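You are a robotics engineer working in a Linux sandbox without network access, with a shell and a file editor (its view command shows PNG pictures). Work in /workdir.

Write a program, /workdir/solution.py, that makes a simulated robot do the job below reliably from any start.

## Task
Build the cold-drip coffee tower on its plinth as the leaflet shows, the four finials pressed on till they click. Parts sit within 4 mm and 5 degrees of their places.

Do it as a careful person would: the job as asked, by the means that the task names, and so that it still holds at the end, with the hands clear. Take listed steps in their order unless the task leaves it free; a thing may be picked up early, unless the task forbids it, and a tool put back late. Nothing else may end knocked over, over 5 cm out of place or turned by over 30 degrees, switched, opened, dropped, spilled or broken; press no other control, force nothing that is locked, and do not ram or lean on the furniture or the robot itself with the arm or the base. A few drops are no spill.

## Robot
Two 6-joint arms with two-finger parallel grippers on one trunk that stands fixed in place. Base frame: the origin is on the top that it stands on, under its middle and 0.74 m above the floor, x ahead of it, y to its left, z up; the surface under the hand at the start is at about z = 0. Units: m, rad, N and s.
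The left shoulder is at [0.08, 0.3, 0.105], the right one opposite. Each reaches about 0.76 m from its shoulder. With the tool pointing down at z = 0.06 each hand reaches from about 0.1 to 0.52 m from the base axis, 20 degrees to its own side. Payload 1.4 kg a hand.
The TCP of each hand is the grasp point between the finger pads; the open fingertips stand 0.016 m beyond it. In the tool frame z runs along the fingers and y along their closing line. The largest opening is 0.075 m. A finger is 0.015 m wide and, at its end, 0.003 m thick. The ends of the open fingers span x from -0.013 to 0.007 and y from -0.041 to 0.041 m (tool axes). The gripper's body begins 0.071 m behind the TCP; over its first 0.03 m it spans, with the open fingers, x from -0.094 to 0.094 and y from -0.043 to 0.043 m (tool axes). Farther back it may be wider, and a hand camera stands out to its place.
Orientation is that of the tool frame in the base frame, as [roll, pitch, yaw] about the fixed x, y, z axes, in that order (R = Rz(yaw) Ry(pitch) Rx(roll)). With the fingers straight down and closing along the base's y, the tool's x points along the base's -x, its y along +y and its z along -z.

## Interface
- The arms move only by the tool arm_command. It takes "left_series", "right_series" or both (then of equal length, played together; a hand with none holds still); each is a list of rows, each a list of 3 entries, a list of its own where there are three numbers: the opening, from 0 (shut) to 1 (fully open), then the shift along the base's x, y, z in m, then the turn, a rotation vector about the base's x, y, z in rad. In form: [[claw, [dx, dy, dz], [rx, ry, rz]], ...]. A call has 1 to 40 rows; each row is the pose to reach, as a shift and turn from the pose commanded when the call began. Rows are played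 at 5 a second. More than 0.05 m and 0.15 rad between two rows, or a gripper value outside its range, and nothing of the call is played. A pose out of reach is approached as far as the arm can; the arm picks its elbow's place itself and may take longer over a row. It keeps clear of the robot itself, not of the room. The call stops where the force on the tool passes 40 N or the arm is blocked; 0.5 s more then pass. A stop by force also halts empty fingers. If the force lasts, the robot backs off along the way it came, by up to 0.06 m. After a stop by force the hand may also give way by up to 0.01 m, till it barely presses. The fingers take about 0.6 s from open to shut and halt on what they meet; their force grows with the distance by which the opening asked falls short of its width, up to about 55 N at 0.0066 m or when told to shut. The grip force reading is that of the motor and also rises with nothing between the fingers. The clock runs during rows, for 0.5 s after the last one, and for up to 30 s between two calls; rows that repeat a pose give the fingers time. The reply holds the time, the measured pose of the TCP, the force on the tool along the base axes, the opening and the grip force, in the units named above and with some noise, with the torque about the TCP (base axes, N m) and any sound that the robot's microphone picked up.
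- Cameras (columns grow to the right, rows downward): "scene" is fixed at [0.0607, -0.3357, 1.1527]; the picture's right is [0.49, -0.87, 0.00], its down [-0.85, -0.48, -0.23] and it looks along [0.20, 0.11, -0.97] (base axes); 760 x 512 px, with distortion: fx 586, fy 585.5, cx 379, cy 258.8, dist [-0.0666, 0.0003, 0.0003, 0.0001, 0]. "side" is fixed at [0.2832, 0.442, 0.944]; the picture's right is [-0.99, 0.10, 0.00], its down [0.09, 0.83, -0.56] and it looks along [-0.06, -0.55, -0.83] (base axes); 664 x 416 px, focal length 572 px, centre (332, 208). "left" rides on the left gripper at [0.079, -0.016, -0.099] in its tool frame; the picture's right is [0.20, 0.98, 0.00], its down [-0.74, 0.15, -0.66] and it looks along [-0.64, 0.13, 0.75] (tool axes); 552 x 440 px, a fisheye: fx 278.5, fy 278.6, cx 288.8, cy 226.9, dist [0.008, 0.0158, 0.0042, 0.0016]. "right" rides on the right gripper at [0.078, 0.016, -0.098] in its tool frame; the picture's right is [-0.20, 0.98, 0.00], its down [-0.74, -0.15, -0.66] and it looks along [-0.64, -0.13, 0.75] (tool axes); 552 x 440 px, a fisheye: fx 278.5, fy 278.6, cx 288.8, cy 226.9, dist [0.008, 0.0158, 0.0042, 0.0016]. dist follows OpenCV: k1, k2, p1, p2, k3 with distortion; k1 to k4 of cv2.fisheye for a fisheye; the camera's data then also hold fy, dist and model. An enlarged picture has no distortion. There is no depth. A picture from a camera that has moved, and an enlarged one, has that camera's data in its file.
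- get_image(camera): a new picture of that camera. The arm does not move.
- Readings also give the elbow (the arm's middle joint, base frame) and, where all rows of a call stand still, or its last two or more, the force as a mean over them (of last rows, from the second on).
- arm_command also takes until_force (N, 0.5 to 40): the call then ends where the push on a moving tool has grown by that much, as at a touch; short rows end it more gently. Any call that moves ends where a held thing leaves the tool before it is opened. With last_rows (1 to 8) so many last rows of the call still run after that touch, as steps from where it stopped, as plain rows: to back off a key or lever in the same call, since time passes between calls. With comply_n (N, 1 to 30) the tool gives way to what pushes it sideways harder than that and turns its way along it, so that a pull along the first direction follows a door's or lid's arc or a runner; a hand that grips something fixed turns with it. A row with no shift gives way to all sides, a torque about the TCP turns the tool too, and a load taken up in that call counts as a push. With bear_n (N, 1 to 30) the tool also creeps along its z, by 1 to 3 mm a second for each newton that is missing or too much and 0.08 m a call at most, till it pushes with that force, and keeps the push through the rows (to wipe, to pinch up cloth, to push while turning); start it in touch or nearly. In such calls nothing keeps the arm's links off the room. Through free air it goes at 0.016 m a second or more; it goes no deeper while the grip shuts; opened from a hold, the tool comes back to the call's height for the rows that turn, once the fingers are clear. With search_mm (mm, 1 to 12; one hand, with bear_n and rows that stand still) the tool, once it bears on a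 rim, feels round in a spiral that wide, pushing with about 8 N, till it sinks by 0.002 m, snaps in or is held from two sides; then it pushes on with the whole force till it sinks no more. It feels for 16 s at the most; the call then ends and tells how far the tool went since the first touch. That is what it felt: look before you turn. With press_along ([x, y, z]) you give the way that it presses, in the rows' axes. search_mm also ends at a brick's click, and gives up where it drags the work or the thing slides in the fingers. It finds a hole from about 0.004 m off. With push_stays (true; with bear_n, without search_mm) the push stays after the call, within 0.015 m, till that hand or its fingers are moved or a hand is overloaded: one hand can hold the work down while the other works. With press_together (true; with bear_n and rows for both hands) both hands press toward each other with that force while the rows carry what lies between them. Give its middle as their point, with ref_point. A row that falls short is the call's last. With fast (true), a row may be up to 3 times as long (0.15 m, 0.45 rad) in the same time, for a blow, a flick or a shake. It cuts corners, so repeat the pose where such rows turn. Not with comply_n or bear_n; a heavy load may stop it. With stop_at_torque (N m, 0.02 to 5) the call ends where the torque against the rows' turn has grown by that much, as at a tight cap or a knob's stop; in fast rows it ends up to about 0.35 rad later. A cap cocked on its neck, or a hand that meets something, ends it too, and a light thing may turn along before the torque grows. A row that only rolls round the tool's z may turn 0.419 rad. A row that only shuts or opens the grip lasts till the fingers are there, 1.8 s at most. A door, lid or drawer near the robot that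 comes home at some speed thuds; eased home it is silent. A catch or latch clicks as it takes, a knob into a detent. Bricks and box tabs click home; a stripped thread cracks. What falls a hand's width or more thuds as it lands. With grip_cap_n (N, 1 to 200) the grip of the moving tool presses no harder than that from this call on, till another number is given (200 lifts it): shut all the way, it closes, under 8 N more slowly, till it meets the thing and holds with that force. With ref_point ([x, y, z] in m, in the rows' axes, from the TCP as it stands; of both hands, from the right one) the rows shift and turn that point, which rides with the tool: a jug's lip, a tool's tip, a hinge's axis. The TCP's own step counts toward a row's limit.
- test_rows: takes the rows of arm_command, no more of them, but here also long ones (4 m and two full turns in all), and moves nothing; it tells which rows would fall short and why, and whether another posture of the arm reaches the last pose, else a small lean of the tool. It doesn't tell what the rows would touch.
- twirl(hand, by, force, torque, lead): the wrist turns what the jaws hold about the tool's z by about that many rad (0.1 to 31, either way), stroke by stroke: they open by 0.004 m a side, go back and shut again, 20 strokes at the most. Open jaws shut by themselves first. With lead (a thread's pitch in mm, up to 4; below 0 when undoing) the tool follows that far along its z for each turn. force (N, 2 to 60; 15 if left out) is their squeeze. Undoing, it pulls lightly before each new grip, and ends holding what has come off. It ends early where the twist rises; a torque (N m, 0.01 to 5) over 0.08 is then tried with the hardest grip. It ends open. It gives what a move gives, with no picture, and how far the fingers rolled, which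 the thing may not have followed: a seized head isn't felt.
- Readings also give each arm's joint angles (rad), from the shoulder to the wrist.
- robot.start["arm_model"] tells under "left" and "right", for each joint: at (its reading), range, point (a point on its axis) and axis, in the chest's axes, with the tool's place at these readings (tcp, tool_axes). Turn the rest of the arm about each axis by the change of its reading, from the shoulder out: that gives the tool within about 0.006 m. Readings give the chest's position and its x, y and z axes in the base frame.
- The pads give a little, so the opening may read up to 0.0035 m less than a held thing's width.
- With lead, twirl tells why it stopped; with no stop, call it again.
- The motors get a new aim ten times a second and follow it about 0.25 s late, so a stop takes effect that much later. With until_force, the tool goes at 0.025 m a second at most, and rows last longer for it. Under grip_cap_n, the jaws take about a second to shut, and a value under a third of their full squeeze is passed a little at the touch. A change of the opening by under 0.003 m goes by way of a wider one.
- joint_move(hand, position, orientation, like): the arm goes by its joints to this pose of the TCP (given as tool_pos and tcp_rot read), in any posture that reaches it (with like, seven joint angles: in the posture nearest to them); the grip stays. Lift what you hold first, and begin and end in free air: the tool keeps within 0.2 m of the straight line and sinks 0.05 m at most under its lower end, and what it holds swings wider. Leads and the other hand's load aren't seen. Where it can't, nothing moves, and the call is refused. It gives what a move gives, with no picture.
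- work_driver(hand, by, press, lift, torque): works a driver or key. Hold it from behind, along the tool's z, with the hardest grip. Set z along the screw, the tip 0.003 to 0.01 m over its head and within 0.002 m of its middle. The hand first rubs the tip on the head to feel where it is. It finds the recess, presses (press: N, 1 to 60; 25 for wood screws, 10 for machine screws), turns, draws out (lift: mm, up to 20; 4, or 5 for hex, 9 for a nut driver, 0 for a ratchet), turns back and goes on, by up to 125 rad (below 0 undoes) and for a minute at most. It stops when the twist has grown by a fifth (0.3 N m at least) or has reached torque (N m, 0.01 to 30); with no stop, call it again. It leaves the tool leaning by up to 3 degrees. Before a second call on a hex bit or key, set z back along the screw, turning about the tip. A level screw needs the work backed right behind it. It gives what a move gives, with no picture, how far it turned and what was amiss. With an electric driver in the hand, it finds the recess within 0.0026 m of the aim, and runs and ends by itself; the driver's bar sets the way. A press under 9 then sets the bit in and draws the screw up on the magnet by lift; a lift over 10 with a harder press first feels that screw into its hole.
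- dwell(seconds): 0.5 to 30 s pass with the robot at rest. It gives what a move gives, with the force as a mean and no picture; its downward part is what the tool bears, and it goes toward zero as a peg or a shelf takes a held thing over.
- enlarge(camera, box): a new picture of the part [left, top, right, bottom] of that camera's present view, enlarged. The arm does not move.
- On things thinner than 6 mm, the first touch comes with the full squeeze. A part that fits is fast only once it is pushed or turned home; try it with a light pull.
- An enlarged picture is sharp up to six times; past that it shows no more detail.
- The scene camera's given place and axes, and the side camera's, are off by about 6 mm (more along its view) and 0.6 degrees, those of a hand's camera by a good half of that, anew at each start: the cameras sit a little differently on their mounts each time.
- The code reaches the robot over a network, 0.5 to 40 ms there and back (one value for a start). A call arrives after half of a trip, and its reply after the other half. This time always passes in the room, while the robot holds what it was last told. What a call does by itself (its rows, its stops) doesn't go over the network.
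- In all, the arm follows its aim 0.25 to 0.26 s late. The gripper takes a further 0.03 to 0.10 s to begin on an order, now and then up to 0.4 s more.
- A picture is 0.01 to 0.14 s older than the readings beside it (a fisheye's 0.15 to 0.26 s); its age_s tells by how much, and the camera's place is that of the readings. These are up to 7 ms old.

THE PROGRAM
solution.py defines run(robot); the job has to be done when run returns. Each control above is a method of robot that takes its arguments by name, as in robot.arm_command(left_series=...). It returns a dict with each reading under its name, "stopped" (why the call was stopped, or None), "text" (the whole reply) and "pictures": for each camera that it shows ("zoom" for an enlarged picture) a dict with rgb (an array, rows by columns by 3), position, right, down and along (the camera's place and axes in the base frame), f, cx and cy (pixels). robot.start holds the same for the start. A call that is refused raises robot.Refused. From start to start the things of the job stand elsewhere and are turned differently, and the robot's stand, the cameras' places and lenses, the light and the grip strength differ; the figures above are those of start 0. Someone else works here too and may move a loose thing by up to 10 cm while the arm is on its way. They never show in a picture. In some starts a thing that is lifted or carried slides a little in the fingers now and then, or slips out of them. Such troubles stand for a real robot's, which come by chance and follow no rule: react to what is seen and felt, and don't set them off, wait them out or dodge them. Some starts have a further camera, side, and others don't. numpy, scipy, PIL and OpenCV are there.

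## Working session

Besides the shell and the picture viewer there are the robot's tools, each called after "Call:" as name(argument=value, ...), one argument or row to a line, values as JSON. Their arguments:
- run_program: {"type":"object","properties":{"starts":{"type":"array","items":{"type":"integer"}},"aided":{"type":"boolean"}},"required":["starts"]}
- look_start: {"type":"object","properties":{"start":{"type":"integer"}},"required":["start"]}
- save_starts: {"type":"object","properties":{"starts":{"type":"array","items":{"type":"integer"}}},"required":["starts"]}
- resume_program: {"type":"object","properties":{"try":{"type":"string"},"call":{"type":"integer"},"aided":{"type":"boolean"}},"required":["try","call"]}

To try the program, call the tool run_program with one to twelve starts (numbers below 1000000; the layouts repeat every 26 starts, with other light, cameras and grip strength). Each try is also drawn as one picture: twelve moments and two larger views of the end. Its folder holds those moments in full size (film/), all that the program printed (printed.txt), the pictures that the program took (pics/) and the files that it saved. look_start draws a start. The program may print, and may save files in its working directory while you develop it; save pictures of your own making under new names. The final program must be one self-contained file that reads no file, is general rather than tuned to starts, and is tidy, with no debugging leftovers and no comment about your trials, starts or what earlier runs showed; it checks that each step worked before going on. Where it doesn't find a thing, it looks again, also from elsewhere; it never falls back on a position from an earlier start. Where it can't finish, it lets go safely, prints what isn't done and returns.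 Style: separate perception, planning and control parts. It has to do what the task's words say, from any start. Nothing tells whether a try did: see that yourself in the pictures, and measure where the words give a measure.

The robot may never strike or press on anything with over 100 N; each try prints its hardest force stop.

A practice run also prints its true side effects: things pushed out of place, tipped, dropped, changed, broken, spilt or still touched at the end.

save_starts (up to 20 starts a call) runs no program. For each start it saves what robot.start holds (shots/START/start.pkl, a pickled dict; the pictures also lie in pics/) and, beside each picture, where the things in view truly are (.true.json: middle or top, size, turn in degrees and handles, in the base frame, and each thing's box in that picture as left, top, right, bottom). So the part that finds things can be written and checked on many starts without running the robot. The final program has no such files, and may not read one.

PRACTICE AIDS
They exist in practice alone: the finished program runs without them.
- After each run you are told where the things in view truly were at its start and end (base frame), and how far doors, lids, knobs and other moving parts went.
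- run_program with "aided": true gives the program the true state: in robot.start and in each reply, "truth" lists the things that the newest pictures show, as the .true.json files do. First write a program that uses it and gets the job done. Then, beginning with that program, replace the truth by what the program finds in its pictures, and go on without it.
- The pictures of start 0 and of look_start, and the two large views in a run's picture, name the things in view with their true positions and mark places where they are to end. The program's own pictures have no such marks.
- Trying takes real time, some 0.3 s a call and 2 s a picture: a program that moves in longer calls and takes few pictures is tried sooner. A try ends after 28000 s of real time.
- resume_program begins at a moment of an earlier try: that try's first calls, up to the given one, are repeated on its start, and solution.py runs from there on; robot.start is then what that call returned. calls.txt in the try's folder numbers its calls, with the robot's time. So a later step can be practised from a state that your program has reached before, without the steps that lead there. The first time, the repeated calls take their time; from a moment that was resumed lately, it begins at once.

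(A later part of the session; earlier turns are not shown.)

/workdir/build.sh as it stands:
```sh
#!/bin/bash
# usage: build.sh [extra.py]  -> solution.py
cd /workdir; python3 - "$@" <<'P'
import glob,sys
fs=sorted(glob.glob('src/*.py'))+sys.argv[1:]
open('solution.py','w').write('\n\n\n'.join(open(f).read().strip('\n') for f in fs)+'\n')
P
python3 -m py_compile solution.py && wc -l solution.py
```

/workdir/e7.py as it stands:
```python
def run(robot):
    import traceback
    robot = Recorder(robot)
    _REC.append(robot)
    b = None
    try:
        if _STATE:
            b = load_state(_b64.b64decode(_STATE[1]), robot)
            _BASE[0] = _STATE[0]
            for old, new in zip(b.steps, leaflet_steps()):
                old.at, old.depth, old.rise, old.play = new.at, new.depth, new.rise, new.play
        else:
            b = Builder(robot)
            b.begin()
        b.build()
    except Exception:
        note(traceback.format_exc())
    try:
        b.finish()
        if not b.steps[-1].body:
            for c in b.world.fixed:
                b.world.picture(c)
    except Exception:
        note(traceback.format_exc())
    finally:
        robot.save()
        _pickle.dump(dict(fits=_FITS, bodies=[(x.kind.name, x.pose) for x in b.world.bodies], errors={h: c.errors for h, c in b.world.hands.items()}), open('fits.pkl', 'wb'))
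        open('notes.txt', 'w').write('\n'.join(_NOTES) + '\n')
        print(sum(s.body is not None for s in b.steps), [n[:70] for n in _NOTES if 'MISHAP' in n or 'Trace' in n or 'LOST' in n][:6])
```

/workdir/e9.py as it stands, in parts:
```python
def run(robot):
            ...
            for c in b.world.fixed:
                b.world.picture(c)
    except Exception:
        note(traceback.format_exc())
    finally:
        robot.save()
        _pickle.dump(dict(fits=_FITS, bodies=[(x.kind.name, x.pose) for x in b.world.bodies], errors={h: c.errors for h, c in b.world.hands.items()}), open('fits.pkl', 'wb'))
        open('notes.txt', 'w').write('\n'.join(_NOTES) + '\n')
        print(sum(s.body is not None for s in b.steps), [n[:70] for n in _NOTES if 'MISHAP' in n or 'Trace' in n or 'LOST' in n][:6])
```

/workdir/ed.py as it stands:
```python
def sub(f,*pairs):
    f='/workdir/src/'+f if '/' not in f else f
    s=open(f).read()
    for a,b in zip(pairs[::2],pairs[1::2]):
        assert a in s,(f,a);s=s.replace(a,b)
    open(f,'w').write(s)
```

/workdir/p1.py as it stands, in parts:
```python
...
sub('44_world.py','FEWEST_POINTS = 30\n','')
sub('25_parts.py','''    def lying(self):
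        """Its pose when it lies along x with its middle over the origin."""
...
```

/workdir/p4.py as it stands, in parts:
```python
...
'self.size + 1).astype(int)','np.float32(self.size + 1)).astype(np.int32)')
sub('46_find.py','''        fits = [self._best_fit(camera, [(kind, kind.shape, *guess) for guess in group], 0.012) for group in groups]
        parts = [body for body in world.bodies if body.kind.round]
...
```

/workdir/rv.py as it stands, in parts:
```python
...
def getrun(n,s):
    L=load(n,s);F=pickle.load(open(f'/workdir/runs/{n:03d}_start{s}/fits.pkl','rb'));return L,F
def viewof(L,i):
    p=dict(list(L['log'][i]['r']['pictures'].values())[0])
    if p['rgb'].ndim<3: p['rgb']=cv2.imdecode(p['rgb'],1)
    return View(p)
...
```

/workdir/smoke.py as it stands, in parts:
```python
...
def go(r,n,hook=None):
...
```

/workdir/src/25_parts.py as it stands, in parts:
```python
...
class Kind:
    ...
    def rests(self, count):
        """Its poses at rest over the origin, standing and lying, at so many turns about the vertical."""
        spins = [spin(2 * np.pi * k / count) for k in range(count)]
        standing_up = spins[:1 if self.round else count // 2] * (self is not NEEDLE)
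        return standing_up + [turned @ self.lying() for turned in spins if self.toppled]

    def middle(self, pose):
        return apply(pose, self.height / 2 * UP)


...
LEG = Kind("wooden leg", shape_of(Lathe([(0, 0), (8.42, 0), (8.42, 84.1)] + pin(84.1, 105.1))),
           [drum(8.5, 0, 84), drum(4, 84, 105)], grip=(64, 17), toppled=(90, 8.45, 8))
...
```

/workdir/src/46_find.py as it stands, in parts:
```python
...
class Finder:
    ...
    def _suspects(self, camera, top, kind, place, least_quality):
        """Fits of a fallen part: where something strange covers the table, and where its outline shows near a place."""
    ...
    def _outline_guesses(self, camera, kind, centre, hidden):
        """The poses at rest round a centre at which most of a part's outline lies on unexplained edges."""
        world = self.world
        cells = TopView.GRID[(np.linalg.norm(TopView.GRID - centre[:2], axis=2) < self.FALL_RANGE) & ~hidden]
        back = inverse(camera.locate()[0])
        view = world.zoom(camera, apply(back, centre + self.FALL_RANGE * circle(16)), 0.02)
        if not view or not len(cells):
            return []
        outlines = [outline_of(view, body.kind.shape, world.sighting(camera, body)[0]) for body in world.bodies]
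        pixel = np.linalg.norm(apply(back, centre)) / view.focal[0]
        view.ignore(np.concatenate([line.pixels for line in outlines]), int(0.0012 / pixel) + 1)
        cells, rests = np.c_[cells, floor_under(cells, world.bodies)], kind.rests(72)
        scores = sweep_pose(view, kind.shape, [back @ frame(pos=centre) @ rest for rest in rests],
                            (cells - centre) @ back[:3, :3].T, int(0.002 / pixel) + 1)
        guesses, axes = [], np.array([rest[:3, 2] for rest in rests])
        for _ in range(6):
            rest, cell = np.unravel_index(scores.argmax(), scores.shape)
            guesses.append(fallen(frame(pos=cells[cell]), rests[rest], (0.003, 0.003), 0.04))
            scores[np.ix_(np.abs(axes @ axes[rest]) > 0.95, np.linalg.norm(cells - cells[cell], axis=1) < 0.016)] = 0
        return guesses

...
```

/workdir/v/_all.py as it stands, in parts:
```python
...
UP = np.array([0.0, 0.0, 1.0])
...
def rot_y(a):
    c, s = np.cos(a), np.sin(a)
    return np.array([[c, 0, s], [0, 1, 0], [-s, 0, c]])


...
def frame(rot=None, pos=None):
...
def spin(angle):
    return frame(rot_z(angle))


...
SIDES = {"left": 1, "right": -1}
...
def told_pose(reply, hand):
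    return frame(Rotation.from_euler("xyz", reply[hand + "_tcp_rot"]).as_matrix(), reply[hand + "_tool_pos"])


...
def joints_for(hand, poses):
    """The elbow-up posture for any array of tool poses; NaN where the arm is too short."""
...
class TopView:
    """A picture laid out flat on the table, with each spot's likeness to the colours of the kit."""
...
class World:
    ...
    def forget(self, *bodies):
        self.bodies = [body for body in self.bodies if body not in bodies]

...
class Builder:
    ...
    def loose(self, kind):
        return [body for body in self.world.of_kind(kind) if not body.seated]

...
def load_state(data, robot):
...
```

View /workdir/runs/018_start120/film.png

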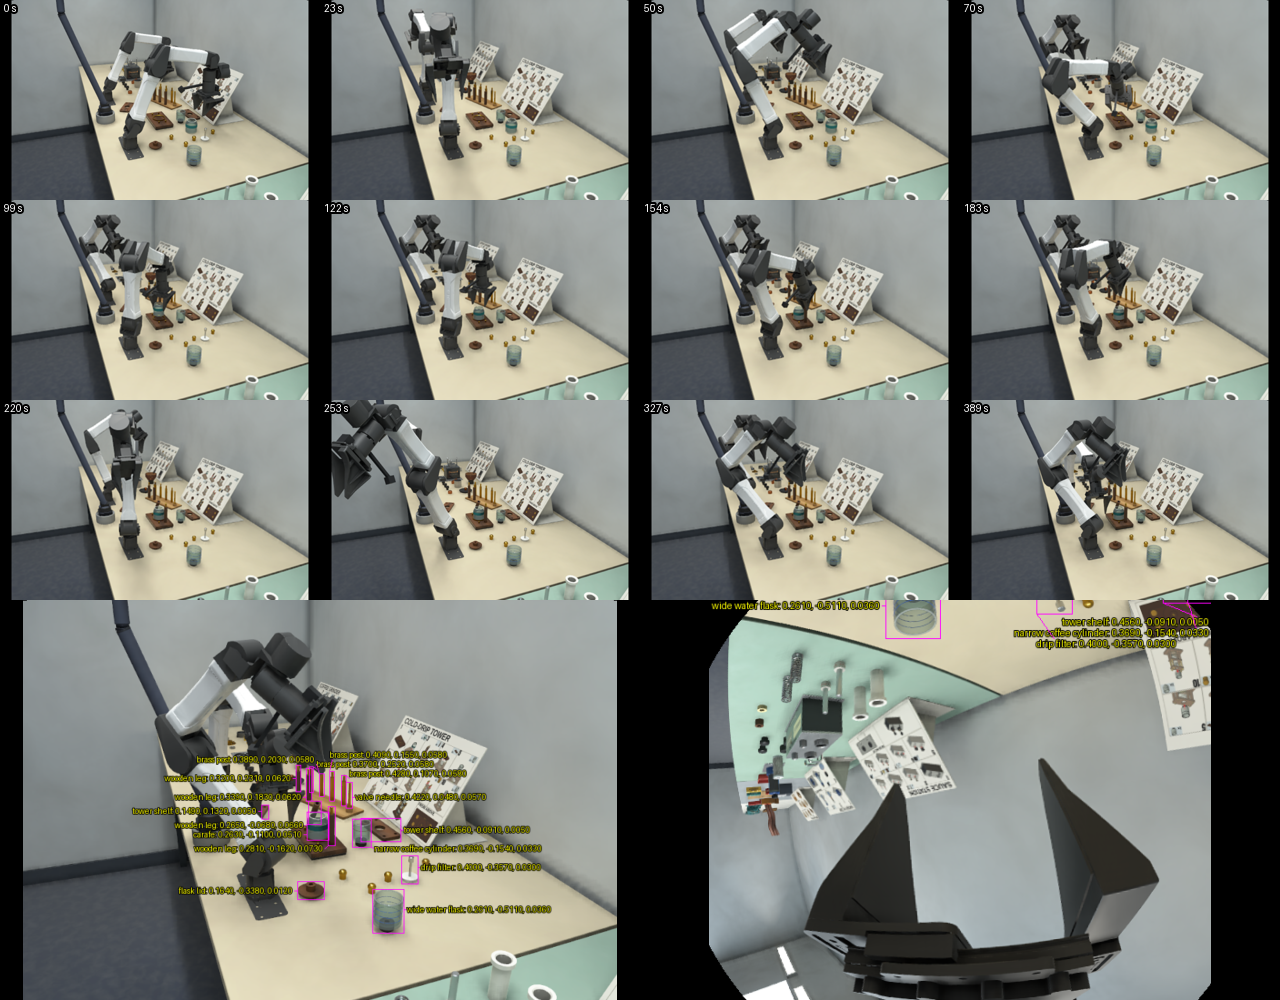

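```bash
cd /workdir && cat > p5.py <<'E'
from ed import sub
sub('25_parts.py','''    def middle(self, pose):''','''    def leanings(self, count):
        """The poses of a rod that stands on the origin and leans on something."""
        return [spin(2 * np.pi * k / count) @ frame(rot_y(lean), np.sin(lean) * self.radius * UP)
                for lean in (0.35, 0.7, 1.1) for k in range(count * self.slender)]

    def middle(self, pose):''')
sub('46_find.py','world.bodies)], kind.rests(72)','world.bodies)], kind.rests(72) + kind.leanings(36)')
E
python3 p5.py; cat > m9.py <<'E'
import sys,resource
a=sys.argv[1:];sys.argv=sys.argv[:1]
from smoke import *
print('base',resource.getrusage(0).ru_maxrss//1024)
go(9,int(a[0]));print(resource.getrusage(0).ru_maxrss//1024)
E
cat > m10.py <<'E'
from rv import *
import resource
class R: pass
print(resource.getrusage(0).ru_maxrss//1024)
L,F=getrun(18,110);b=load_state(open('runs/018_start110/state_05_337.bin','rb').read(),R());w=b.world;log=L['log']
x=b.loose(LEG)[0];w.forget(x);r=[l['r'] for l in log[:385] if 'left_tool_pos' in l['r']][-1]
for h in SIDES: w.hands[h].joints=joints_for(h,told_pose(r,h))
print(resource.getrusage(0).ru_maxrss//1024,[(i,l['name'][:3]) for i,l in enumerate(log)][370:378])
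i=max(j for j in range(385) if log[j]['name']=='get_image');cam=w.fixed[0];top=TopView(viewof(L,i),cam.pose)
w.zoom=lambda *a:viewof(L,i+1);t=time.time()
S=b.finder._suspects(cam,top,LEG,np.array([.241,-.043,0]),.72);print(time.time()-t,resource.getrusage(0).ru_maxrss//1024,*[n[15:] for n in sys.modules['dev']._NOTES],sep='\n')
E
(python3 m9.py 5 > v/o1.txt 2>&1 & python3 m10.py > v/o2.txt 2>&1; wait); cut -c1-200 v/o1.txt v/o2.txt
```

```text
base 92
5 missing ['finial'] plinth [ 0.27 -0.11] 14s
 done 21 calls 374 pics 387 sim 831 cpu 82 noview 0
   r:0.82/48 r:1.0/30 r:0.91/42 l:1.07/16 l:0.97/24 r:0.87/8 r:1.14/16 r:0.38/24 r:0.97/36 r:0.92/48 l:1.04/30 l:0.9/36 l:0.53/36 r:0.72/30 r:0.71/30 r:0.71/30 r:0.68/30 r:1.0/36 l:0.89/56 l:(array([/
261
92
122 [(370, 'tes'), (371, 'arm'), (372, 'arm'), (373, 'get'), (374, 'enl'), (375, 'enl'), (376, 'enl'), (377, 'enl')]
10.475993871688843
227
ne wooden leg None
ne wooden leg None
ne wooden leg (array([ 0.243, -0.305,  0.011]), 103, 0.42, 59)
ne wooden leg (array([0.187, 0.035, 0.006]), 89, 0.89, 256)
ne wooden leg None
ne wooden leg (array([0.187, 0.035, 0.007]), 89, 0.9, 255)
ne wooden leg (array([0.178, 0.006, 0.045]), 36, 0.59, 287)
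ne wooden leg (array([0.181, 0.022, 0.032]), 57, 0.59, 287)
ne wooden leg (array([ 0.178, -0.017,  0.051]), 17, 0.37, 286)
ne wooden leg (array([0.175, 0.026, 0.046]), 45, 0.46, 286)
ne wooden leg (array([ 0.173, -0.017,  0.052]), 15, 0.11, 264)
```

```bash
cd /workdir && sed -i "s/        print(sum(s.body is not None for s in b.steps), /        print(sum(s.body is not None for s in b.steps), __import__('resource').getrusage(0).ru_maxrss \/\/ 1024, /; s/n\[:70\]/n[:50]/" e9.py e7.py && ./build.sh rec.py e9.py && rm -rf runs/00[1-7]_* runs/01[0-5]_*/pics runs/01[0-5]_*/film; sync
```

```text
2584 solution.py
```

Call:
run_program(
  starts=[96,97,98,99,100,101,102,103,106,110,120,121],
  aided=true,
)

```text
start 96: the program ran to its end; ended at 823 s after 730 calls; force stops 0; side effects: none; picture: runs/019_start96/film.png
truly, at the start (base frame, m): wooden leg middle [0.326, 0.412, 0.062], turned -109.0 degrees; brass post middle [0.378, 0.395, 0.058], turned -109.0 degrees; wooden leg middle [0.31, 0.363, 0.062], turned -109.0 degrees; brass post middle [0.361, 0.346, 0.058], turned -109.0 degrees; wooden leg middle [0.293, 0.314, 0.062], turned -109.0 degrees; brass post middle [0.345, 0.297, 0.058], turned -109.0 degrees; wooden leg middle [0.277, 0.264, 0.062], turned -109.0 degrees; brass post middle [0.328, 0.247, 0.058], turned -109.0 degrees; tower shelf middle [0.188, 0.23, 0.005], turned -90.0 degrees; tower shelf middle [0.021, 0.138, 0.005], turned 71.0 degrees; carafe middle [0.1, 0.005, 0.031], turned 48.0 degrees; narrow coffee cylinder middle [0.249, -0.111, 0.033], turned 14.0 degrees; wide water flask middle [0.452, -0.302, 0.036], turned -154.0 degrees; drip filter middle [0.229, -0.245, 0.03], turned -64.0 degrees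; valve needle middle [0.286, 0.207, 0.057], turned -109.0 degrees; flask lid middle [0.221, -0.395, 0.012], turned -95.0 degrees
truly, at the end (base frame, m): wooden leg middle [0.231, -0.012, 0.072], turned 150.0 degrees; brass post middle [0.195, 0.092, 0.163], turned -160.0 degrees; wooden leg middle [0.231, 0.092, 0.072], turned 150.0 degrees; brass post middle [0.231, 0.091, 0.163], turned -170.0 degrees; wooden leg middle [0.195, 0.092, 0.072], turned -108.0 degrees; brass post middle [0.195, -0.012, 0.163], turned -140.0 degrees; wooden leg middle [0.195, -0.012, 0.072], turned -110.0 degrees; brass post middle [0.231, -0.012, 0.163], turned -150.0 degrees; tower shelf middle [0.213, 0.041, 0.109], turned -90.0 degrees; tower shelf middle [0.021, 0.138, 0.005], turned 71.0 degrees; carafe middle [0.213, 0.039, 0.051], turned 159.0 degrees; narrow coffee cylinder middle [0.213, 0.04, 0.131], turned -7.0 degrees; wide water flask middle [0.452, -0.302, 0.036], turned -154.0 degrees; drip filter middle [0.213, 0.041, 0.148], turned 17.0 degrees; valve needle middle [0.286, 0.206, 0.057], turned -108.0 degrees; flask lid middle [0.221, -0.395, 0.012], turned -95.0 degrees
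13 250 ['251 MISHAP injected drop', '252   LOST wooden leg 0.0 [0.269 0.23  0.151]', '478 MISHAP the drip filter is not seen in the fing', '722 Traceback (most recent call last):\n  File "sol']

start 97: the program ran to its end; ended at 1585 s after 1333 calls; force stops 0; side effects: none; picture: runs/019_start97/film.png
truly, at the start (base frame, m): wooden leg middle [0.321, 0.557, 0.062], turned -90.0 degrees; brass post middle [0.375, 0.556, 0.058], turned -90.0 degrees; wooden leg middle [0.321, 0.505, 0.062], turned -90.0 degrees; brass post middle [0.375, 0.504, 0.058], turned -90.0 degrees; wooden leg middle [0.32, 0.453, 0.062], turned -90.0 degrees; brass post middle [0.374, 0.452, 0.058], turned -90.0 degrees; wooden leg middle [0.32, 0.401, 0.062], turned -90.0 degrees; brass post middle [0.374, 0.4, 0.058], turned -90.0 degrees; tower shelf middle [0.454, 0.318, 0.005], turned -81.0 degrees; tower shelf middle [0.135, 0.549, 0.005], turned -146.0 degrees; carafe middle [0.445, 0.045, 0.031], turned 170.0 degrees; narrow coffee cylinder middle [0.413, -0.148, 0.033], turned 45.0 degrees; wide water flask middle [0.129, 0.035, 0.036], turned 14.0 degrees; drip filter middle [0.171, 0.292, 0.03], turned 133.0 degrees; valve needle middle [0.347, 0.349, 0.057], turned -90.0 degrees; flask lid middle [0.18, -0.058, 0.012], turned 62.0 degrees
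truly, at the end (base frame, m): wooden leg middle [0.281, 0.138, 0.072], turned 170.0 degrees; brass post middle [0.245, 0.242, 0.163], turned -149.0 degrees; wooden leg middle [0.245, 0.138, 0.072], turned -160.0 degrees; brass post middle [0.281, 0.242, 0.163], turned -141.0 degrees; wooden leg middle [0.281, 0.242, 0.072], turned 159.0 degrees; brass post middle [0.246, 0.138, 0.163], turned -141.0 degrees; wooden leg middle [0.245, 0.242, 0.072], turned -102.0 degrees; brass post middle [0.282, 0.138, 0.163], turned -151.0 degrees; tower shelf middle [0.264, 0.19, 0.109], turned -90.0 degrees; tower shelf middle [0.264, 0.189, 0.197], turned 90.0 degrees; carafe middle [0.264, 0.19, 0.051], turned 140.0 degrees; narrow coffee cylinder middle [0.264, 0.191, 0.131], turned 156.0 degrees; wide water flask middle [0.264, 0.189, 0.222], turned 74.0 degrees; drip filter middle [0.264, 0.192, 0.147], turned 103.0 degrees; valve needle middle [0.264, 0.189, 0.239], turned -133.0 degrees; flask lid middle [0.265, 0.189, 0.264], turned 101.0 degrees
21 289 ['302 MISHAP injected drop', '303   LOST shelf 0.0 [0.107 0.437 0.2  ]', '411 MISHAP the coffee cylinder is not where it was', '454 MISHAP stopped in row 9 (left hand): the held ', '455   LOST coffee cylinder 0.0 [0.359 0.038 0.154]', '583 MISHAP the arm fell short of its aim']

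start 98: the program ran to its end; ended at 1579 s after 1296 calls; force stops 0; side effects: none; picture: runs/019_start98/film.png
truly, at the start (base frame, m): wooden leg middle [0.37, -0.008, 0.062], turned -95.0 degrees; brass post middle [0.424, -0.013, 0.058], turned -95.0 degrees; wooden leg middle [0.365, -0.06, 0.062], turned -95.0 degrees; brass post middle [0.419, -0.065, 0.058], turned -95.0 degrees; wooden leg middle [0.361, -0.112, 0.062], turned -95.0 degrees; brass post middle [0.414, -0.116, 0.058], turned -95.0 degrees; wooden leg middle [0.356, -0.163, 0.062], turned -95.0 degrees; brass post middle [0.41, -0.168, 0.058], turned -95.0 degrees; tower shelf middle [0.402, -0.321, 0.005], turned 159.0 degrees; tower shelf middle [0.232, -0.135, 0.005], turned 134.0 degrees; carafe middle [0.024, -0.492, 0.031], turned -149.0 degrees; narrow coffee cylinder middle [0.414, -0.855, 0.033], turned -140.0 degrees; wide water flask middle [0.137, -0.759, 0.036], turned -147.0 degrees; drip filter middle [0.381, -0.51, 0.03], turned -89.0 degrees; valve needle middle [0.378, -0.218, 0.057], turned -95.0 degrees; flask lid middle [0.311, -0.667, 0.012], turned -3.0 degrees
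truly, at the end (base frame, m): wooden leg middle [0.245, -0.358, 0.072], turned -121.0 degrees; brass post middle [0.245, -0.359, 0.163], turned -133.0 degrees; wooden leg middle [0.281, -0.462, 0.072], turned 160.0 degrees; brass post middle [0.281, -0.358, 0.163], turned -140.0 degrees; wooden leg middle [0.245, -0.462, 0.072], turned -161.0 degrees; brass post middle [0.246, -0.462, 0.163], turned -141.0 degrees; wooden leg middle [0.281, -0.358, 0.072], turned -121.0 degrees; brass post middle [0.281, -0.463, 0.163], turned -160.0 degrees; tower shelf middle [0.263, -0.41, 0.109], turned 90.0 degrees; tower shelf middle [0.264, -0.411, 0.197], turned 90.0 degrees; carafe middle [0.263, -0.41, 0.051], turned -89.0 degrees; narrow coffee cylinder middle [0.264, -0.41, 0.131], turned -107.0 degrees; wide water flask middle [0.264, -0.411, 0.222], turned -117.0 degrees; drip filter middle [0.265, -0.411, 0.147], turned 0.0 degrees; valve needle middle [0.264, -0.411, 0.239], turned -133.0 degrees; flask lid middle [0.265, -0.41, 0.264], turned 27.0 degrees
21 265 ['342 MISHAP injected drop', '344   LOST coffee cylinder 0.0232 [ 0.378 -0.517  ', '650 MISHAP injected drop', '652   LOST brass post 0.0 [ 0.286 -0.319  0.239]', '830 MISHAP the finial is not where it was', '1070 MISHAP the hand is held up on its way']

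start 99: the program ran to its end; ended at 1417 s after 1203 calls; force stops 0; side effects: none; picture: runs/019_start99/film.png
truly, at the start (base frame, m): wooden leg middle [0.371, 0.181, 0.062], turned -93.0 degrees; brass post middle [0.425, 0.178, 0.058], turned -93.0 degrees; wooden leg middle [0.368, 0.129, 0.062], turned -93.0 degrees; brass post middle [0.422, 0.126, 0.058], turned -93.0 degrees; wooden leg middle [0.365, 0.077, 0.062], turned -93.0 degrees; brass post middle [0.419, 0.074, 0.058], turned -93.0 degrees; wooden leg middle [0.362, 0.026, 0.062], turned -93.0 degrees; brass post middle [0.416, 0.023, 0.058], turned -93.0 degrees; tower shelf middle [0.198, -0.007, 0.005], turned -149.0 degrees; tower shelf middle [0.152, 0.143, 0.005], turned 129.0 degrees; carafe middle [0.434, -0.157, 0.031], turned 142.0 degrees; narrow coffee cylinder middle [0.403, -0.406, 0.033], turned -89.0 degrees; wide water flask middle [0.322, -0.569, 0.036], turned -74.0 degrees; drip filter middle [0.307, -0.693, 0.03], turned -73.0 degrees; valve needle middle [0.386, -0.028, 0.057], turned -93.0 degrees; flask lid middle [0.17, -0.604, 0.012], turned -44.0 degrees
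truly, at the end (base frame, m): wooden leg middle [0.245, -0.158, 0.072], turned -109.0 degrees; brass post middle [0.245, -0.158, 0.163], turned -110.0 degrees; wooden leg middle [0.281, -0.158, 0.072], turned -120.0 degrees; brass post middle [0.246, -0.262, 0.163], turned -129.0 degrees; wooden leg middle [0.245, -0.262, 0.072], turned -150.0 degrees; brass post middle [0.282, -0.158, 0.163], turned -82.0 degrees; wooden leg middle [0.281, -0.262, 0.072], turned -171.0 degrees; brass post middle [0.281, -0.262, 0.163], turned -129.0 degrees; tower shelf middle [0.263, -0.21, 0.109], turned -90.0 degrees; tower shelf middle [0.264, -0.21, 0.197], turned 90.0 degrees; carafe middle [0.263, -0.21, 0.051], turned 173.0 degrees; narrow coffee cylinder middle [0.263, -0.21, 0.131], turned -49.0 degrees; wide water flask middle [0.264, -0.21, 0.222], turned 16.0 degrees; drip filter middle [0.263, -0.21, 0.147], turned 7.0 degrees; valve needle middle [0.264, -0.21, 0.239], turned -89.0 degrees; flask lid middle [0.264, -0.21, 0.264], turned 45.0 degrees
21 279 ['544 MISHAP injected drop', '546   LOST brass post 0.0 [ 0.399 -0.08   0.226]', '675 MISHAP the rack is not where it was', '871 MISHAP injected drop', '873   LOST finial 0.0 [ 0.327 -0.255  0.265]']

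start 100: the program ran to its end; ended at 1608 s after 1507 calls; force stops 0; side effects: none; picture: runs/019_start100/film.png
truly, at the start (base frame, m): wooden leg middle [0.287, 0.179, 0.062], turned -84.0 degrees; brass post middle [0.34, 0.185, 0.058], turned -84.0 degrees; wooden leg middle [0.292, 0.127, 0.062], turned -84.0 degrees; brass post middle [0.346, 0.133, 0.058], turned -84.0 degrees; wooden leg middle [0.298, 0.075, 0.062], turned -84.0 degrees; brass post middle [0.352, 0.081, 0.058], turned -84.0 degrees; wooden leg middle [0.304, 0.024, 0.062], turned -84.0 degrees; brass post middle [0.357, 0.03, 0.058], turned -84.0 degrees; tower shelf middle [0.159, 0.013, 0.005], turned -44.0 degrees; tower shelf middle [0.49, 0.177, 0.005], turned 93.0 degrees; carafe middle [0.385, -0.538, 0.031], turned -107.0 degrees; narrow coffee cylinder middle [0.359, -0.306, 0.033], turned 76.0 degrees; wide water flask middle [0.266, -0.367, 0.036], turned 66.0 degrees; drip filter middle [0.386, -0.219, 0.03], turned -137.0 degrees; valve needle middle [0.336, -0.025, 0.057], turned -84.0 degrees; flask lid middle [0.262, -0.612, 0.012], turned -95.0 degrees
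truly, at the end (base frame, m): wooden leg middle [0.245, -0.158, 0.072], turned -162.0 degrees; brass post middle [0.341, 0.184, 0.058], turned -84.0 degrees; wooden leg middle [0.281, -0.158, 0.072], turned -109.0 degrees; brass post middle [0.246, -0.262, 0.163], turned -129.0 degrees; wooden leg middle [0.245, -0.262, 0.072], turned -150.0 degrees; brass post middle [0.301, -0.186, 0.069], turned -112.0 degrees; wooden leg middle [0.281, -0.262, 0.072], turned -111.0 degrees; brass post middle [0.282, -0.262, 0.163], turned -121.0 degrees; tower shelf middle [0.167, -0.056, 0.005], turned -50.0 degrees; tower shelf middle [0.263, -0.21, 0.109], turned 90.0 degrees; carafe middle [0.263, -0.209, 0.051], turned -17.0 degrees; narrow coffee cylinder middle [0.263, -0.209, 0.131], turned 80.0 degrees; wide water flask middle [0.266, -0.367, 0.036], turned 66.0 degrees; drip filter middle [0.262, -0.21, 0.148], turned -177.0 degrees; valve needle middle [0.336, -0.025, 0.057], turned -84.0 degrees; flask lid middle [0.262, -0.612, 0.012], turned -95.0 degrees
11 331 ['281 MISHAP injected drop', '283   LOST shelf 0.0 [ 0.209 -0.096  0.181]', '519 MISHAP injected drop', '521   LOST brass post 0.0 [ 0.259 -0.229  0.279]', '1196 MISHAP the rack is not where it was', '1501 Traceback (most recent call last):\n  File "so']

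start 101: the program ran to its end; ended at 1199 s after 1038 calls; force stops 0; side effects: none; picture: runs/019_start101/film.png
truly, at the start (base frame, m): wooden leg middle [0.424, 0.079, 0.062], turned -103.0 degrees; brass post middle [0.477, 0.066, 0.058], turned -103.0 degrees; wooden leg middle [0.412, 0.028, 0.062], turned -103.0 degrees; brass post middle [0.465, 0.016, 0.058], turned -103.0 degrees; wooden leg middle [0.401, -0.023, 0.062], turned -103.0 degrees; brass post middle [0.453, -0.035, 0.058], turned -103.0 degrees; wooden leg middle [0.389, -0.073, 0.062], turned -103.0 degrees; brass post middle [0.442, -0.086, 0.058], turned -103.0 degrees; tower shelf middle [0.27, -0.102, 0.005], turned -88.0 degrees; tower shelf middle [0.119, 0.113, 0.005], turned 118.0 degrees; carafe middle [0.345, -0.51, 0.031], turned -25.0 degrees; narrow coffee cylinder middle [0.433, -0.395, 0.033], turned -140.0 degrees; wide water flask middle [0.365, -0.727, 0.036], turned 123.0 degrees; drip filter middle [0.368, -0.298, 0.03], turned 180.0 degrees; valve needle middle [0.404, -0.13, 0.057], turned -103.0 degrees; flask lid middle [0.233, -0.697, 0.012], turned 137.0 degrees
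truly, at the end (base frame, m): wooden leg middle [0.246, -0.258, 0.072], turned -170.0 degrees; brass post middle [0.246, -0.258, 0.163], turned -133.0 degrees; wooden leg middle [0.281, -0.258, 0.072], turned -131.0 degrees; brass post middle [0.282, -0.258, 0.163], turned -129.0 degrees; wooden leg middle [0.281, -0.362, 0.072], turned 179.0 degrees; brass post middle [0.245, -0.362, 0.163], turned -161.0 degrees; wooden leg middle [0.245, -0.362, 0.072], turned -151.0 degrees; brass post middle [0.282, -0.362, 0.163], turned -151.0 degrees; tower shelf middle [0.263, -0.31, 0.109], turned -90.0 degrees; tower shelf middle [0.264, -0.31, 0.197], turned -90.0 degrees; carafe middle [0.263, -0.31, 0.051], turned -45.0 degrees; narrow coffee cylinder middle [0.264, -0.31, 0.131], turned -110.0 degrees; wide water flask middle [0.265, -0.31, 0.222], turned 173.0 degrees; drip filter middle [0.265, -0.31, 0.147], turned -140.0 degrees; valve needle middle [0.265, -0.311, 0.239], turned -120.0 degrees; flask lid middle [0.265, -0.311, 0.264], turned -158.0 degrees
21 266 ['541 MISHAP injected drop', '543   LOST brass post 0.0 [ 0.288 -0.118  0.209]', '967 MISHAP injected drop', '969   LOST lid 0.0 [ 0.34  -0.587  0.204]']

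start 102: the program ran to its end; ended at 1292 s after 1138 calls; force stops 0; side effects: none; picture: runs/019_start102/film.png
truly, at the start (base frame, m): wooden leg middle [0.415, -0.071, 0.062], turned -109.0 degrees; brass post middle [0.466, -0.088, 0.058], turned -109.0 degrees; wooden leg middle [0.398, -0.12, 0.062], turned -109.0 degrees; brass post middle [0.449, -0.137, 0.058], turned -109.0 degrees; wooden leg middle [0.382, -0.169, 0.062], turned -109.0 degrees; brass post middle [0.433, -0.187, 0.058], turned -109.0 degrees; wooden leg middle [0.365, -0.219, 0.062], turned -109.0 degrees; brass post middle [0.416, -0.236, 0.058], turned -109.0 degrees; tower shelf middle [0.197, -0.22, 0.005], turned 26.0 degrees; tower shelf middle [0.133, -0.006, 0.005], turned -132.0 degrees; carafe middle [0.401, -0.4, 0.031], turned 118.0 degrees; narrow coffee cylinder middle [0.106, -0.417, 0.033], turned -81.0 degrees; wide water flask middle [0.32, -0.697, 0.036], turned -52.0 degrees; drip filter middle [0.425, -0.631, 0.03], turned 130.0 degrees; valve needle middle [0.374, -0.277, 0.057], turned -109.0 degrees; flask lid middle [0.196, -0.607, 0.012], turned -19.0 degrees
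truly, at the end (base frame, m): wooden leg middle [0.281, -0.462, 0.072], turned 170.0 degrees; brass post middle [0.245, -0.358, 0.163], turned -145.0 degrees; wooden leg middle [0.281, -0.358, 0.072], turned -179.0 degrees; brass post middle [0.281, -0.358, 0.163], turned -143.0 degrees; wooden leg middle [0.245, -0.358, 0.072], turned -160.0 degrees; brass post middle [0.245, -0.462, 0.163], turned -150.0 degrees; wooden leg middle [0.245, -0.462, 0.072], turned 180.0 degrees; brass post middle [0.281, -0.462, 0.163], turned -150.0 degrees; tower shelf middle [0.263, -0.41, 0.197], turned 90.0 degrees; tower shelf middle [0.263, -0.41, 0.109], turned 90.0 degrees; carafe middle [0.263, -0.409, 0.051], turned 91.0 degrees; wide water flask middle [0.264, -0.41, 0.222], turned -42.0 degrees; drip filter middle [0.264, -0.409, 0.147], turned 140.0 degrees; valve needle middle [0.264, -0.409, 0.239], turned -139.0 degrees; flask lid middle [0.264, -0.409, 0.264], turned 21.0 degrees; finial middle [0.281, -0.358, 0.214], turned 173.0 degrees
21 279 ['116 MISHAP the carafe is not where it was', '415 MISHAP injected drop', '417   LOST coffee cylinder 0.0236 [ 0.166 -0.43   ', '688 MISHAP injected drop', '690   LOST brass post 0.0 [ 0.324 -0.221  0.254]']

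start 103: the program ran to its end; ended at 1401 s after 1214 calls; force stops 0; side effects: none; picture: runs/019_start103/film.png
truly, at the start (base frame, m): wooden leg middle [0.32, 0.486, 0.062], turned -87.0 degrees; brass post middle [0.374, 0.489, 0.058], turned -87.0 degrees; wooden leg middle [0.322, 0.434, 0.062], turned -87.0 degrees; brass post middle [0.376, 0.437, 0.058], turned -87.0 degrees; wooden leg middle [0.325, 0.382, 0.062], turned -87.0 degrees; brass post middle [0.379, 0.385, 0.058], turned -87.0 degrees; wooden leg middle [0.327, 0.33, 0.062], turned -87.0 degrees; brass post middle [0.381, 0.333, 0.058], turned -87.0 degrees; tower shelf middle [0.105, 0.112, 0.005], turned -139.0 degrees; tower shelf middle [0.457, 0.35, 0.005], turned 79.0 degrees; carafe middle [0.39, 0.158, 0.031], turned 19.0 degrees; narrow coffee cylinder middle [0.389, -0.222, 0.033], turned 159.0 degrees; wide water flask middle [0.43, -0.062, 0.036], turned -162.0 degrees; drip filter middle [0.28, -0.305, 0.03], turned 95.0 degrees; valve needle middle [0.357, 0.279, 0.057], turned -87.0 degrees; flask lid middle [0.111, -0.008, 0.012], turned -1.0 degrees
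truly, at the end (base frame, m): wooden leg middle [0.281, 0.038, 0.072], turned 160.0 degrees; brass post middle [0.246, 0.142, 0.163], turned -138.0 degrees; wooden leg middle [0.281, 0.142, 0.072], turned 158.0 degrees; brass post middle [0.282, 0.142, 0.163], turned -150.0 degrees; wooden leg middle [0.245, 0.142, 0.072], turned -74.0 degrees; brass post middle [0.245, 0.038, 0.163], turned -132.0 degrees; wooden leg middle [0.245, 0.038, 0.072], turned -90.0 degrees; brass post middle [0.281, 0.038, 0.163], turned -140.0 degrees; tower shelf middle [0.264, 0.09, 0.197], turned -90.0 degrees; tower shelf middle [0.263, 0.091, 0.109], turned -90.0 degrees; carafe middle [0.262, 0.09, 0.051], turned -7.0 degrees; narrow coffee cylinder middle [0.263, 0.09, 0.131], turned -152.0 degrees; wide water flask middle [0.265, 0.09, 0.222], turned -131.0 degrees; drip filter middle [0.264, 0.091, 0.147], turned 175.0 degrees; valve needle middle [0.265, 0.09, 0.239], turned -129.0 degrees; flask lid middle [0.265, 0.089, 0.264], turned -69.0 degrees
21 264 ['249 MISHAP injected drop', '250   LOST wooden leg 0.0 [0.254 0.167 0.149]', '469 MISHAP the drip filter is not seen in the fing', '807 MISHAP there is no free path', '816 MISHAP there is no free path', '880 MISHAP injected drop']

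start 106: the program ran to its end; ended at 844 s after 695 calls; force stops 0; side effects: none; picture: runs/019_start106/film.png
truly, at the start (base frame, m): wooden leg middle [0.343, 0.058, 0.062], turned -72.0 degrees; brass post middle [0.395, 0.074, 0.058], turned -72.0 degrees; wooden leg middle [0.359, 0.008, 0.062], turned -72.0 degrees; brass post middle [0.411, 0.025, 0.058], turned -72.0 degrees; wooden leg middle [0.375, -0.041, 0.062], turned -72.0 degrees; brass post middle [0.426, -0.025, 0.058], turned -72.0 degrees; wooden leg middle [0.391, -0.091, 0.062], turned -72.0 degrees; brass post middle [0.442, -0.074, 0.058], turned -72.0 degrees; tower shelf middle [0.049, -0.164, 0.005], turned 0.0 degrees; tower shelf middle [0.134, 0.001, 0.005], turned -25.0 degrees; carafe middle [0.271, -0.618, 0.031], turned -177.0 degrees; narrow coffee cylinder middle [0.166, -0.607, 0.033], turned -97.0 degrees; wide water flask middle [0.144, -0.454, 0.036], turned 4.0 degrees; drip filter middle [0.443, -0.282, 0.03], turned 18.0 degrees; valve needle middle [0.432, -0.132, 0.057], turned -72.0 degrees; flask lid middle [0.218, -0.731, 0.012], turned -141.0 degrees
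truly, at the end (base frame, m): wooden leg middle [0.245, -0.258, 0.072], turned 39.0 degrees; brass post middle [0.246, -0.258, 0.163], turned -110.0 degrees; wooden leg middle [0.281, -0.258, 0.072], turned -101.0 degrees; brass post middle [0.281, -0.259, 0.163], turned -110.0 degrees; wooden leg middle [0.245, -0.362, 0.072], turned -110.0 degrees; brass post middle [0.245, -0.362, 0.163], turned -127.0 degrees; wooden leg middle [0.281, -0.362, 0.072], turned -121.0 degrees; brass post middle [0.281, -0.362, 0.163], turned -130.0 degrees; tower shelf middle [0.049, -0.164, 0.005], turned 0.0 degrees; tower shelf middle [0.264, -0.31, 0.109], turned -90.0 degrees; carafe middle [0.263, -0.31, 0.051], turned -126.0 degrees; narrow coffee cylinder middle [0.264, -0.31, 0.131], turned -27.0 degrees; wide water flask middle [0.144, -0.454, 0.036], turned 4.0 degrees; drip filter middle [0.263, -0.31, 0.148], turned 38.0 degrees; valve needle middle [0.432, -0.132, 0.057], turned -72.0 degrees; flask lid middle [0.218, -0.731, 0.012], turned -141.0 degrees
13 257 ['261 MISHAP injected drop', '263   LOST wooden leg 0.0 [ 0.3   -0.057  0.151]', '688 Traceback (most recent call last):\n  File "sol']

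start 110: the program ran to its end; ended at 1440 s after 1509 calls; force stops 0; side effects: none; picture: runs/019_start110/film.png
truly, at the start (base frame, m): wooden leg middle [0.346, 0.278, 0.062], turned -78.0 degrees; brass post middle [0.398, 0.289, 0.058], turned -78.0 degrees; wooden leg middle [0.357, 0.227, 0.062], turned -78.0 degrees; brass post middle [0.409, 0.238, 0.058], turned -78.0 degrees; wooden leg middle [0.368, 0.176, 0.062], turned -78.0 degrees; brass post middle [0.421, 0.188, 0.058], turned -78.0 degrees; wooden leg middle [0.379, 0.125, 0.062], turned -78.0 degrees; brass post middle [0.432, 0.137, 0.058], turned -78.0 degrees; tower shelf middle [0.246, 0.094, 0.005], turned -98.0 degrees; tower shelf middle [0.146, 0.047, 0.005], turned -100.0 degrees; carafe middle [0.327, -0.422, 0.031], turned 2.0 degrees; narrow coffee cylinder middle [0.386, -0.6, 0.033], turned -141.0 degrees; wide water flask middle [0.494, -0.428, 0.036], turned -14.0 degrees; drip filter middle [0.391, -0.174, 0.03], turned 60.0 degrees; valve needle middle [0.416, 0.08, 0.057], turned -78.0 degrees; flask lid middle [0.157, -0.525, 0.012], turned -121.0 degrees
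truly, at the end (base frame, m): wooden leg middle [0.281, -0.058, 0.072], turned -132.0 degrees; brass post middle [0.281, -0.058, 0.163], turned -140.0 degrees; wooden leg middle [0.245, -0.058, 0.072], turned -30.0 degrees; brass post middle [0.245, -0.059, 0.163], turned -101.0 degrees; wooden leg middle [0.245, -0.162, 0.072], turned -111.0 degrees; brass post middle [0.246, -0.162, 0.163], turned -91.0 degrees; wooden leg middle [0.281, -0.162, 0.072], turned -101.0 degrees; brass post middle [0.281, -0.161, 0.163], turned -110.0 degrees; tower shelf middle [0.263, -0.11, 0.197], turned -90.0 degrees; tower shelf middle [0.263, -0.11, 0.109], turned -90.0 degrees; carafe middle [0.262, -0.109, 0.051], turned 62.0 degrees; narrow coffee cylinder middle [0.263, -0.111, 0.131], turned -61.0 degrees; wide water flask middle [0.494, -0.428, 0.036], turned -14.0 degrees; drip filter middle [0.262, -0.11, 0.148], turned 69.0 degrees; valve needle middle [0.415, 0.08, 0.057], turned -78.0 degrees; flask lid middle [0.157, -0.525, 0.012], turned -121.0 degrees
17 317 ['317 MISHAP injected drop', '318   LOST wooden leg 0.0 [ 0.24  -0.043  0.143]', '928 MISHAP stopped in row 11 (right hand): the hel', '930   LOST finial 0.0 [ 0.211 -0.278  0.178]', '1501 Traceback (most recent call last):\n  File "so']

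start 120: the program ran to its end; ended at 2119 s after 1525 calls; force stops 0; side effects: none; picture: runs/019_start120/film.png
truly, at the start (base frame, m): wooden leg middle [0.32, 0.232, 0.062], turned -68.0 degrees; brass post middle [0.37, 0.252, 0.058], turned -68.0 degrees; wooden leg middle [0.339, 0.183, 0.062], turned -68.0 degrees; brass post middle [0.389, 0.203, 0.058], turned -68.0 degrees; wooden leg middle [0.359, 0.135, 0.062], turned -68.0 degrees; brass post middle [0.409, 0.155, 0.058], turned -68.0 degrees; wooden leg middle [0.378, 0.087, 0.062], turned -68.0 degrees; brass post middle [0.428, 0.107, 0.058], turned -68.0 degrees; tower shelf middle [0.456, -0.091, 0.005], turned 94.0 degrees; tower shelf middle [0.149, 0.132, 0.005], turned -119.0 degrees; carafe middle [0.377, -0.262, 0.031], turned -175.0 degrees; narrow coffee cylinder middle [0.369, -0.154, 0.033], turned 145.0 degrees; wide water flask middle [0.261, -0.511, 0.036], turned -143.0 degrees; drip filter middle [0.4, -0.357, 0.03], turned -8.0 degrees; valve needle middle [0.422, 0.048, 0.057], turned -68.0 degrees; flask lid middle [0.164, -0.338, 0.012], turned 110.0 degrees
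truly, at the end (base frame, m): wooden leg middle [0.244, -0.164, 0.073], turned -79.0 degrees; brass post middle [0.37, 0.252, 0.058], turned -68.0 degrees; wooden leg middle [0.232, 0.568, 0.053], turned -48.0 degrees; brass post middle [0.389, 0.203, 0.058], turned -68.0 degrees; wooden leg middle [0.288, -0.081, 0.028], turned 56.0 degrees; brass post middle [0.409, 0.155, 0.058], turned -68.0 degrees; wooden leg middle [0.28, -0.164, 0.073], turned -90.0 degrees; brass post middle [0.428, 0.107, 0.058], turned -68.0 degrees; tower shelf middle [0.456, -0.091, 0.005], turned 94.0 degrees; tower shelf middle [0.149, 0.132, 0.005], turned -119.0 degrees; carafe middle [0.262, -0.113, 0.051], turned -125.0 degrees; narrow coffee cylinder middle [0.369, -0.154, 0.033], turned 145.0 degrees; wide water flask middle [0.261, -0.511, 0.036], turned -143.0 degrees; drip filter middle [0.4, -0.357, 0.03], turned -8.0 degrees; valve needle middle [0.422, 0.048, 0.057], turned -68.0 degrees; flask lid middle [0.164, -0.338, 0.012], turned 110.0 degrees
4 299 ['175 MISHAP injected drop', '177   LOST wooden leg 0.0 [ 0.248 -0.169  0.184]', '633 MISHAP the wooden leg does not go in', '748 MISHAP the wooden leg does not go in', '891 MISHAP the wooden leg does not go in', '1016 MISHAP the wooden leg does not go in']

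start 121: the program ran to its end; ended at 1277 s after 1120 calls; force stops 0; side effects: none; picture: runs/019_start121/film.png
truly, at the start (base frame, m): wooden leg middle [0.382, -0.015, 0.062], turned -91.0 degrees; brass post middle [0.436, -0.016, 0.058], turned -91.0 degrees; wooden leg middle [0.38, -0.067, 0.062], turned -91.0 degrees; brass post middle [0.434, -0.068, 0.058], turned -91.0 degrees; wooden leg middle [0.379, -0.119, 0.062], turned -91.0 degrees; brass post middle [0.433, -0.12, 0.058], turned -91.0 degrees; wooden leg middle [0.378, -0.171, 0.062], turned -91.0 degrees; brass post middle [0.432, -0.172, 0.058], turned -91.0 degrees; tower shelf middle [0.074, -0.133, 0.005], turned 91.0 degrees; tower shelf middle [0.261, -0.018, 0.005], turned -53.0 degrees; carafe middle [0.449, -0.321, 0.031], turned 53.0 degrees; narrow coffee cylinder middle [0.056, -0.537, 0.033], turned -51.0 degrees; wide water flask middle [0.239, -0.471, 0.036], turned 129.0 degrees; drip filter middle [0.367, -0.325, 0.03], turned -83.0 degrees; valve needle middle [0.403, -0.223, 0.057], turned -91.0 degrees; flask lid middle [0.255, -0.751, 0.012], turned -72.0 degrees
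truly, at the end (base frame, m): wooden leg middle [0.281, -0.362, 0.072], turned -170.0 degrees; brass post middle [0.245, -0.258, 0.163], turned -120.0 degrees; wooden leg middle [0.281, -0.258, 0.072], turned -104.0 degrees; brass post middle [0.282, -0.258, 0.163], turned -110.0 degrees; wooden leg middle [0.245, -0.362, 0.072], turned -109.0 degrees; brass post middle [0.245, -0.362, 0.163], turned -142.0 degrees; wooden leg middle [0.245, -0.258, 0.072], turned -101.0 degrees; brass post middle [0.282, -0.362, 0.163], turned -130.0 degrees; tower shelf middle [0.264, -0.31, 0.197], turned 90.0 degrees; tower shelf middle [0.263, -0.31, 0.109], turned -90.0 degrees; carafe middle [0.264, -0.31, 0.051], turned 44.0 degrees; narrow coffee cylinder middle [0.263, -0.31, 0.131], turned 40.0 degrees; wide water flask middle [0.265, -0.31, 0.222], turned 159.0 degrees; drip filter middle [0.263, -0.309, 0.147], turned -132.0 degrees; valve needle middle [0.265, -0.311, 0.239], turned -69.0 degrees; flask lid middle [0.265, -0.311, 0.264], turned -2.0 degrees
21 278 ['177 MISHAP injected drop', '179   LOST wooden leg 0.0 [ 0.327 -0.194  0.186]', '648 MISHAP stopped in row 30 (right hand): the hel', '650   LOST shelf 0.0 [ 0.163 -0.096  0.076]', '895 MISHAP injected drop', '897   LOST water flask 0.0315 [ 0.228 -0.465  0.29']
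```

```bash
cd /workdir; for s in 96 106; do grep -E "STEP|MISHAP|barred|test|Stuck|survey" runs/019_start$s/notes.txt | cut -c1-140 | tail -14; done; ls runs/019_start96 runs/019_start106 | grep state_13
```

```text
251 MISHAP injected drop
290 survey scene {}
292 STEP wooden leg left 1.03 16 0.017 True 
331 STEP shelf left 0.94 8 0.058 True 
372 STEP coffee cylinder left 1.09 16 0.048 True 
443 STEP drip filter right 0.36 24 0.012 True 
478 MISHAP the drip filter is not seen in the fingers
520 STEP brass post left 1.02 30 0.014 True 
565 STEP brass post left 0.91 36 0.014 True 
606 STEP brass post left 1.04 30 0.014 True 
649 STEP brass post left 0.92 36 0.014 True 
699 STEP finial right 0.51 42 0.019 (array([0.33 , 0.022]), np.False_) 
    raise Stuck(f"there is no way to take a {step.kind.name} to its seat")
<run_path>.Stuck: there is no way to take a shelf to its seat
328   test left hand would fall short: row 23, 24, 25, 26 (row 23: the arm would meet the other arm; short by 0.041 m and 0.157 rad; another
328   barred left [-1.35  0.75  1.27  1.19 -0.21  1.15]
329   test left hand would fall short: row 20, 21, 22, 23, 24, 25 (row 20: the arm would meet the other arm; short by 0.007 m and 0.017 rad;
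329   barred left [-1.39  0.61  1.51  0.95 -0.29  1.09]
335 STEP wooden leg right 0.26 65 0.017 True LYING
378 STEP shelf right 0.63 8 0.053 True 
423 STEP coffee cylinder right 1.07 24 0.048 True 
469 STEP drip filter right 0.37 24 0.012 True 
513 STEP brass post right 1.02 30 0.014 True 
555 STEP brass post right 1.0 36 0.014 True 
598 STEP brass post right 1.03 30 0.014 True 
647 STEP brass post right 1.0 36 0.014 True 
    raise Stuck(f"there is no way to take a {step.kind.name} to its seat")
<run_path>.Stuck: there is no way to take a shelf to its seat
state_13_687.bin
state_13_692.bin
```

```bash
cd /workdir && for s in 97 98 99 101 102 103 121; do echo "== $s"; grep -E "MISHAP|LOST|confirm|vanished|STEP.*(array|LYING)" runs/019_start$s/notes.txt | cut -c1-120; done
```

```text
== 97
302 MISHAP injected drop
303   LOST shelf 0.0 [0.107 0.437 0.2  ]
411 MISHAP the coffee cylinder is not where it was
454 MISHAP stopped in row 9 (left hand): the held thing left the tool; the commanded pose is now the measured one
455   LOST coffee cylinder 0.0 [0.359 0.038 0.154]
531   confirm coffee cylinder [True, True] [ 0.341 -0.098  0.023] 89
537 STEP coffee cylinder left 0.54 82 0.048 True LYING
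583 MISHAP the arm fell short of its aim
784 MISHAP injected drop
785   LOST brass post 0.0 [0.296 0.338 0.216]
822   confirm brass post [True, True] [0.31  0.391 0.056] 1
879 MISHAP stopped in row 5 (left hand): the held thing left the tool; the commanded pose is now the measured one
880   LOST shelf 0.0 [0.18  0.457 0.103]
1114 MISHAP the arm fell short of its aim
1126 STEP finial right 0.28 30 0.019 (array([ 0.222, -0.158]), np.False_) 
== 98
342 MISHAP injected drop
344   LOST coffee cylinder 0.0232 [ 0.378 -0.517  0.223]
384   confirm coffee cylinder [False, False] [ 0.39  -0.529  0.027] 121
650 MISHAP injected drop
652   LOST brass post 0.0 [ 0.286 -0.319  0.239]
690   confirm brass post [True, True] [ 0.328 -0.293  0.049] 0
830 MISHAP the finial is not where it was
938   vanished finial
1070 MISHAP the hand is held up on its way
1073 MISHAP the valve needle sits in the fingers so that it cannot be put there
== 99
544 MISHAP injected drop
546   LOST brass post 0.0 [ 0.399 -0.08   0.226]
584   confirm brass post [True, True] [ 0.417 -0.02   0.058] 0
675 MISHAP the rack is not where it was
744 STEP shelf left 0.22 0 0.058 (array([0.24 , 0.013]), np.False_) 
871 MISHAP injected drop
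873   LOST finial 0.0 [ 0.327 -0.255  0.265]
909   confirm finial [True] [ 0.358 -0.271  0.009] 85
956 STEP finial right 0.55 65 0.019 True LYING
1001 STEP finial right 0.29 0 0.019 (array([ 0.123, -0.662]), np.False_) 
== 101
541 MISHAP injected drop
543   LOST brass post 0.0 [ 0.288 -0.118  0.209]
580   confirm brass post [True, True] [ 0.297 -0.097  0.049] 0
625 STEP shelf right 0.22 36 0.058 (array([ 0.249, -0.554]), np.False_) 
967 MISHAP injected drop
969   LOST lid 0.0 [ 0.34  -0.587  0.204]
== 102
116 MISHAP the carafe is not where it was
415 MISHAP injected drop
417   LOST coffee cylinder 0.0236 [ 0.166 -0.43   0.128]
459   confirm coffee cylinder [True, True] [ 0.146 -0.496  0.025] 90
461 STEP coffee cylinder right 0.74 75 0.048 True LYING
688 MISHAP injected drop
690   LOST brass post 0.0 [ 0.324 -0.221  0.254]
727   confirm brass post [True, True] [ 0.341 -0.161  0.055] 8
== 103
249 MISHAP injected drop
250   LOST wooden leg 0.0 [0.254 0.167 0.149]
284   confirm wooden leg [True, True] [0.292 0.214 0.052] 0
469 MISHAP the drip filter is not seen in the fingers
807 MISHAP there is no free path
816 MISHAP there is no free path
880 MISHAP injected drop
881   LOST finial 0.0 [0.36  0.023 0.223]
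== 121
177 MISHAP injected drop
179   LOST wooden leg 0.0 [ 0.327 -0.194  0.186]
216   confirm wooden leg [True, True] [ 0.331 -0.125  0.052] 0
632 STEP shelf right 0.13 20 0.053 (array([ 0.195, -0.122]), np.False_) 
648 MISHAP stopped in row 30 (right hand): the held thing left the tool; the commanded pose is now the measured one
650   LOST shelf 0.0 [ 0.163 -0.096  0.076]
895 MISHAP injected drop
897   LOST water flask 0.0315 [ 0.228 -0.465  0.297]
940   confirm water flask [True, True] [ 0.293 -0.494  0.027] 90
942 STEP water flask right 0.56 82 0.057 True LYING
```

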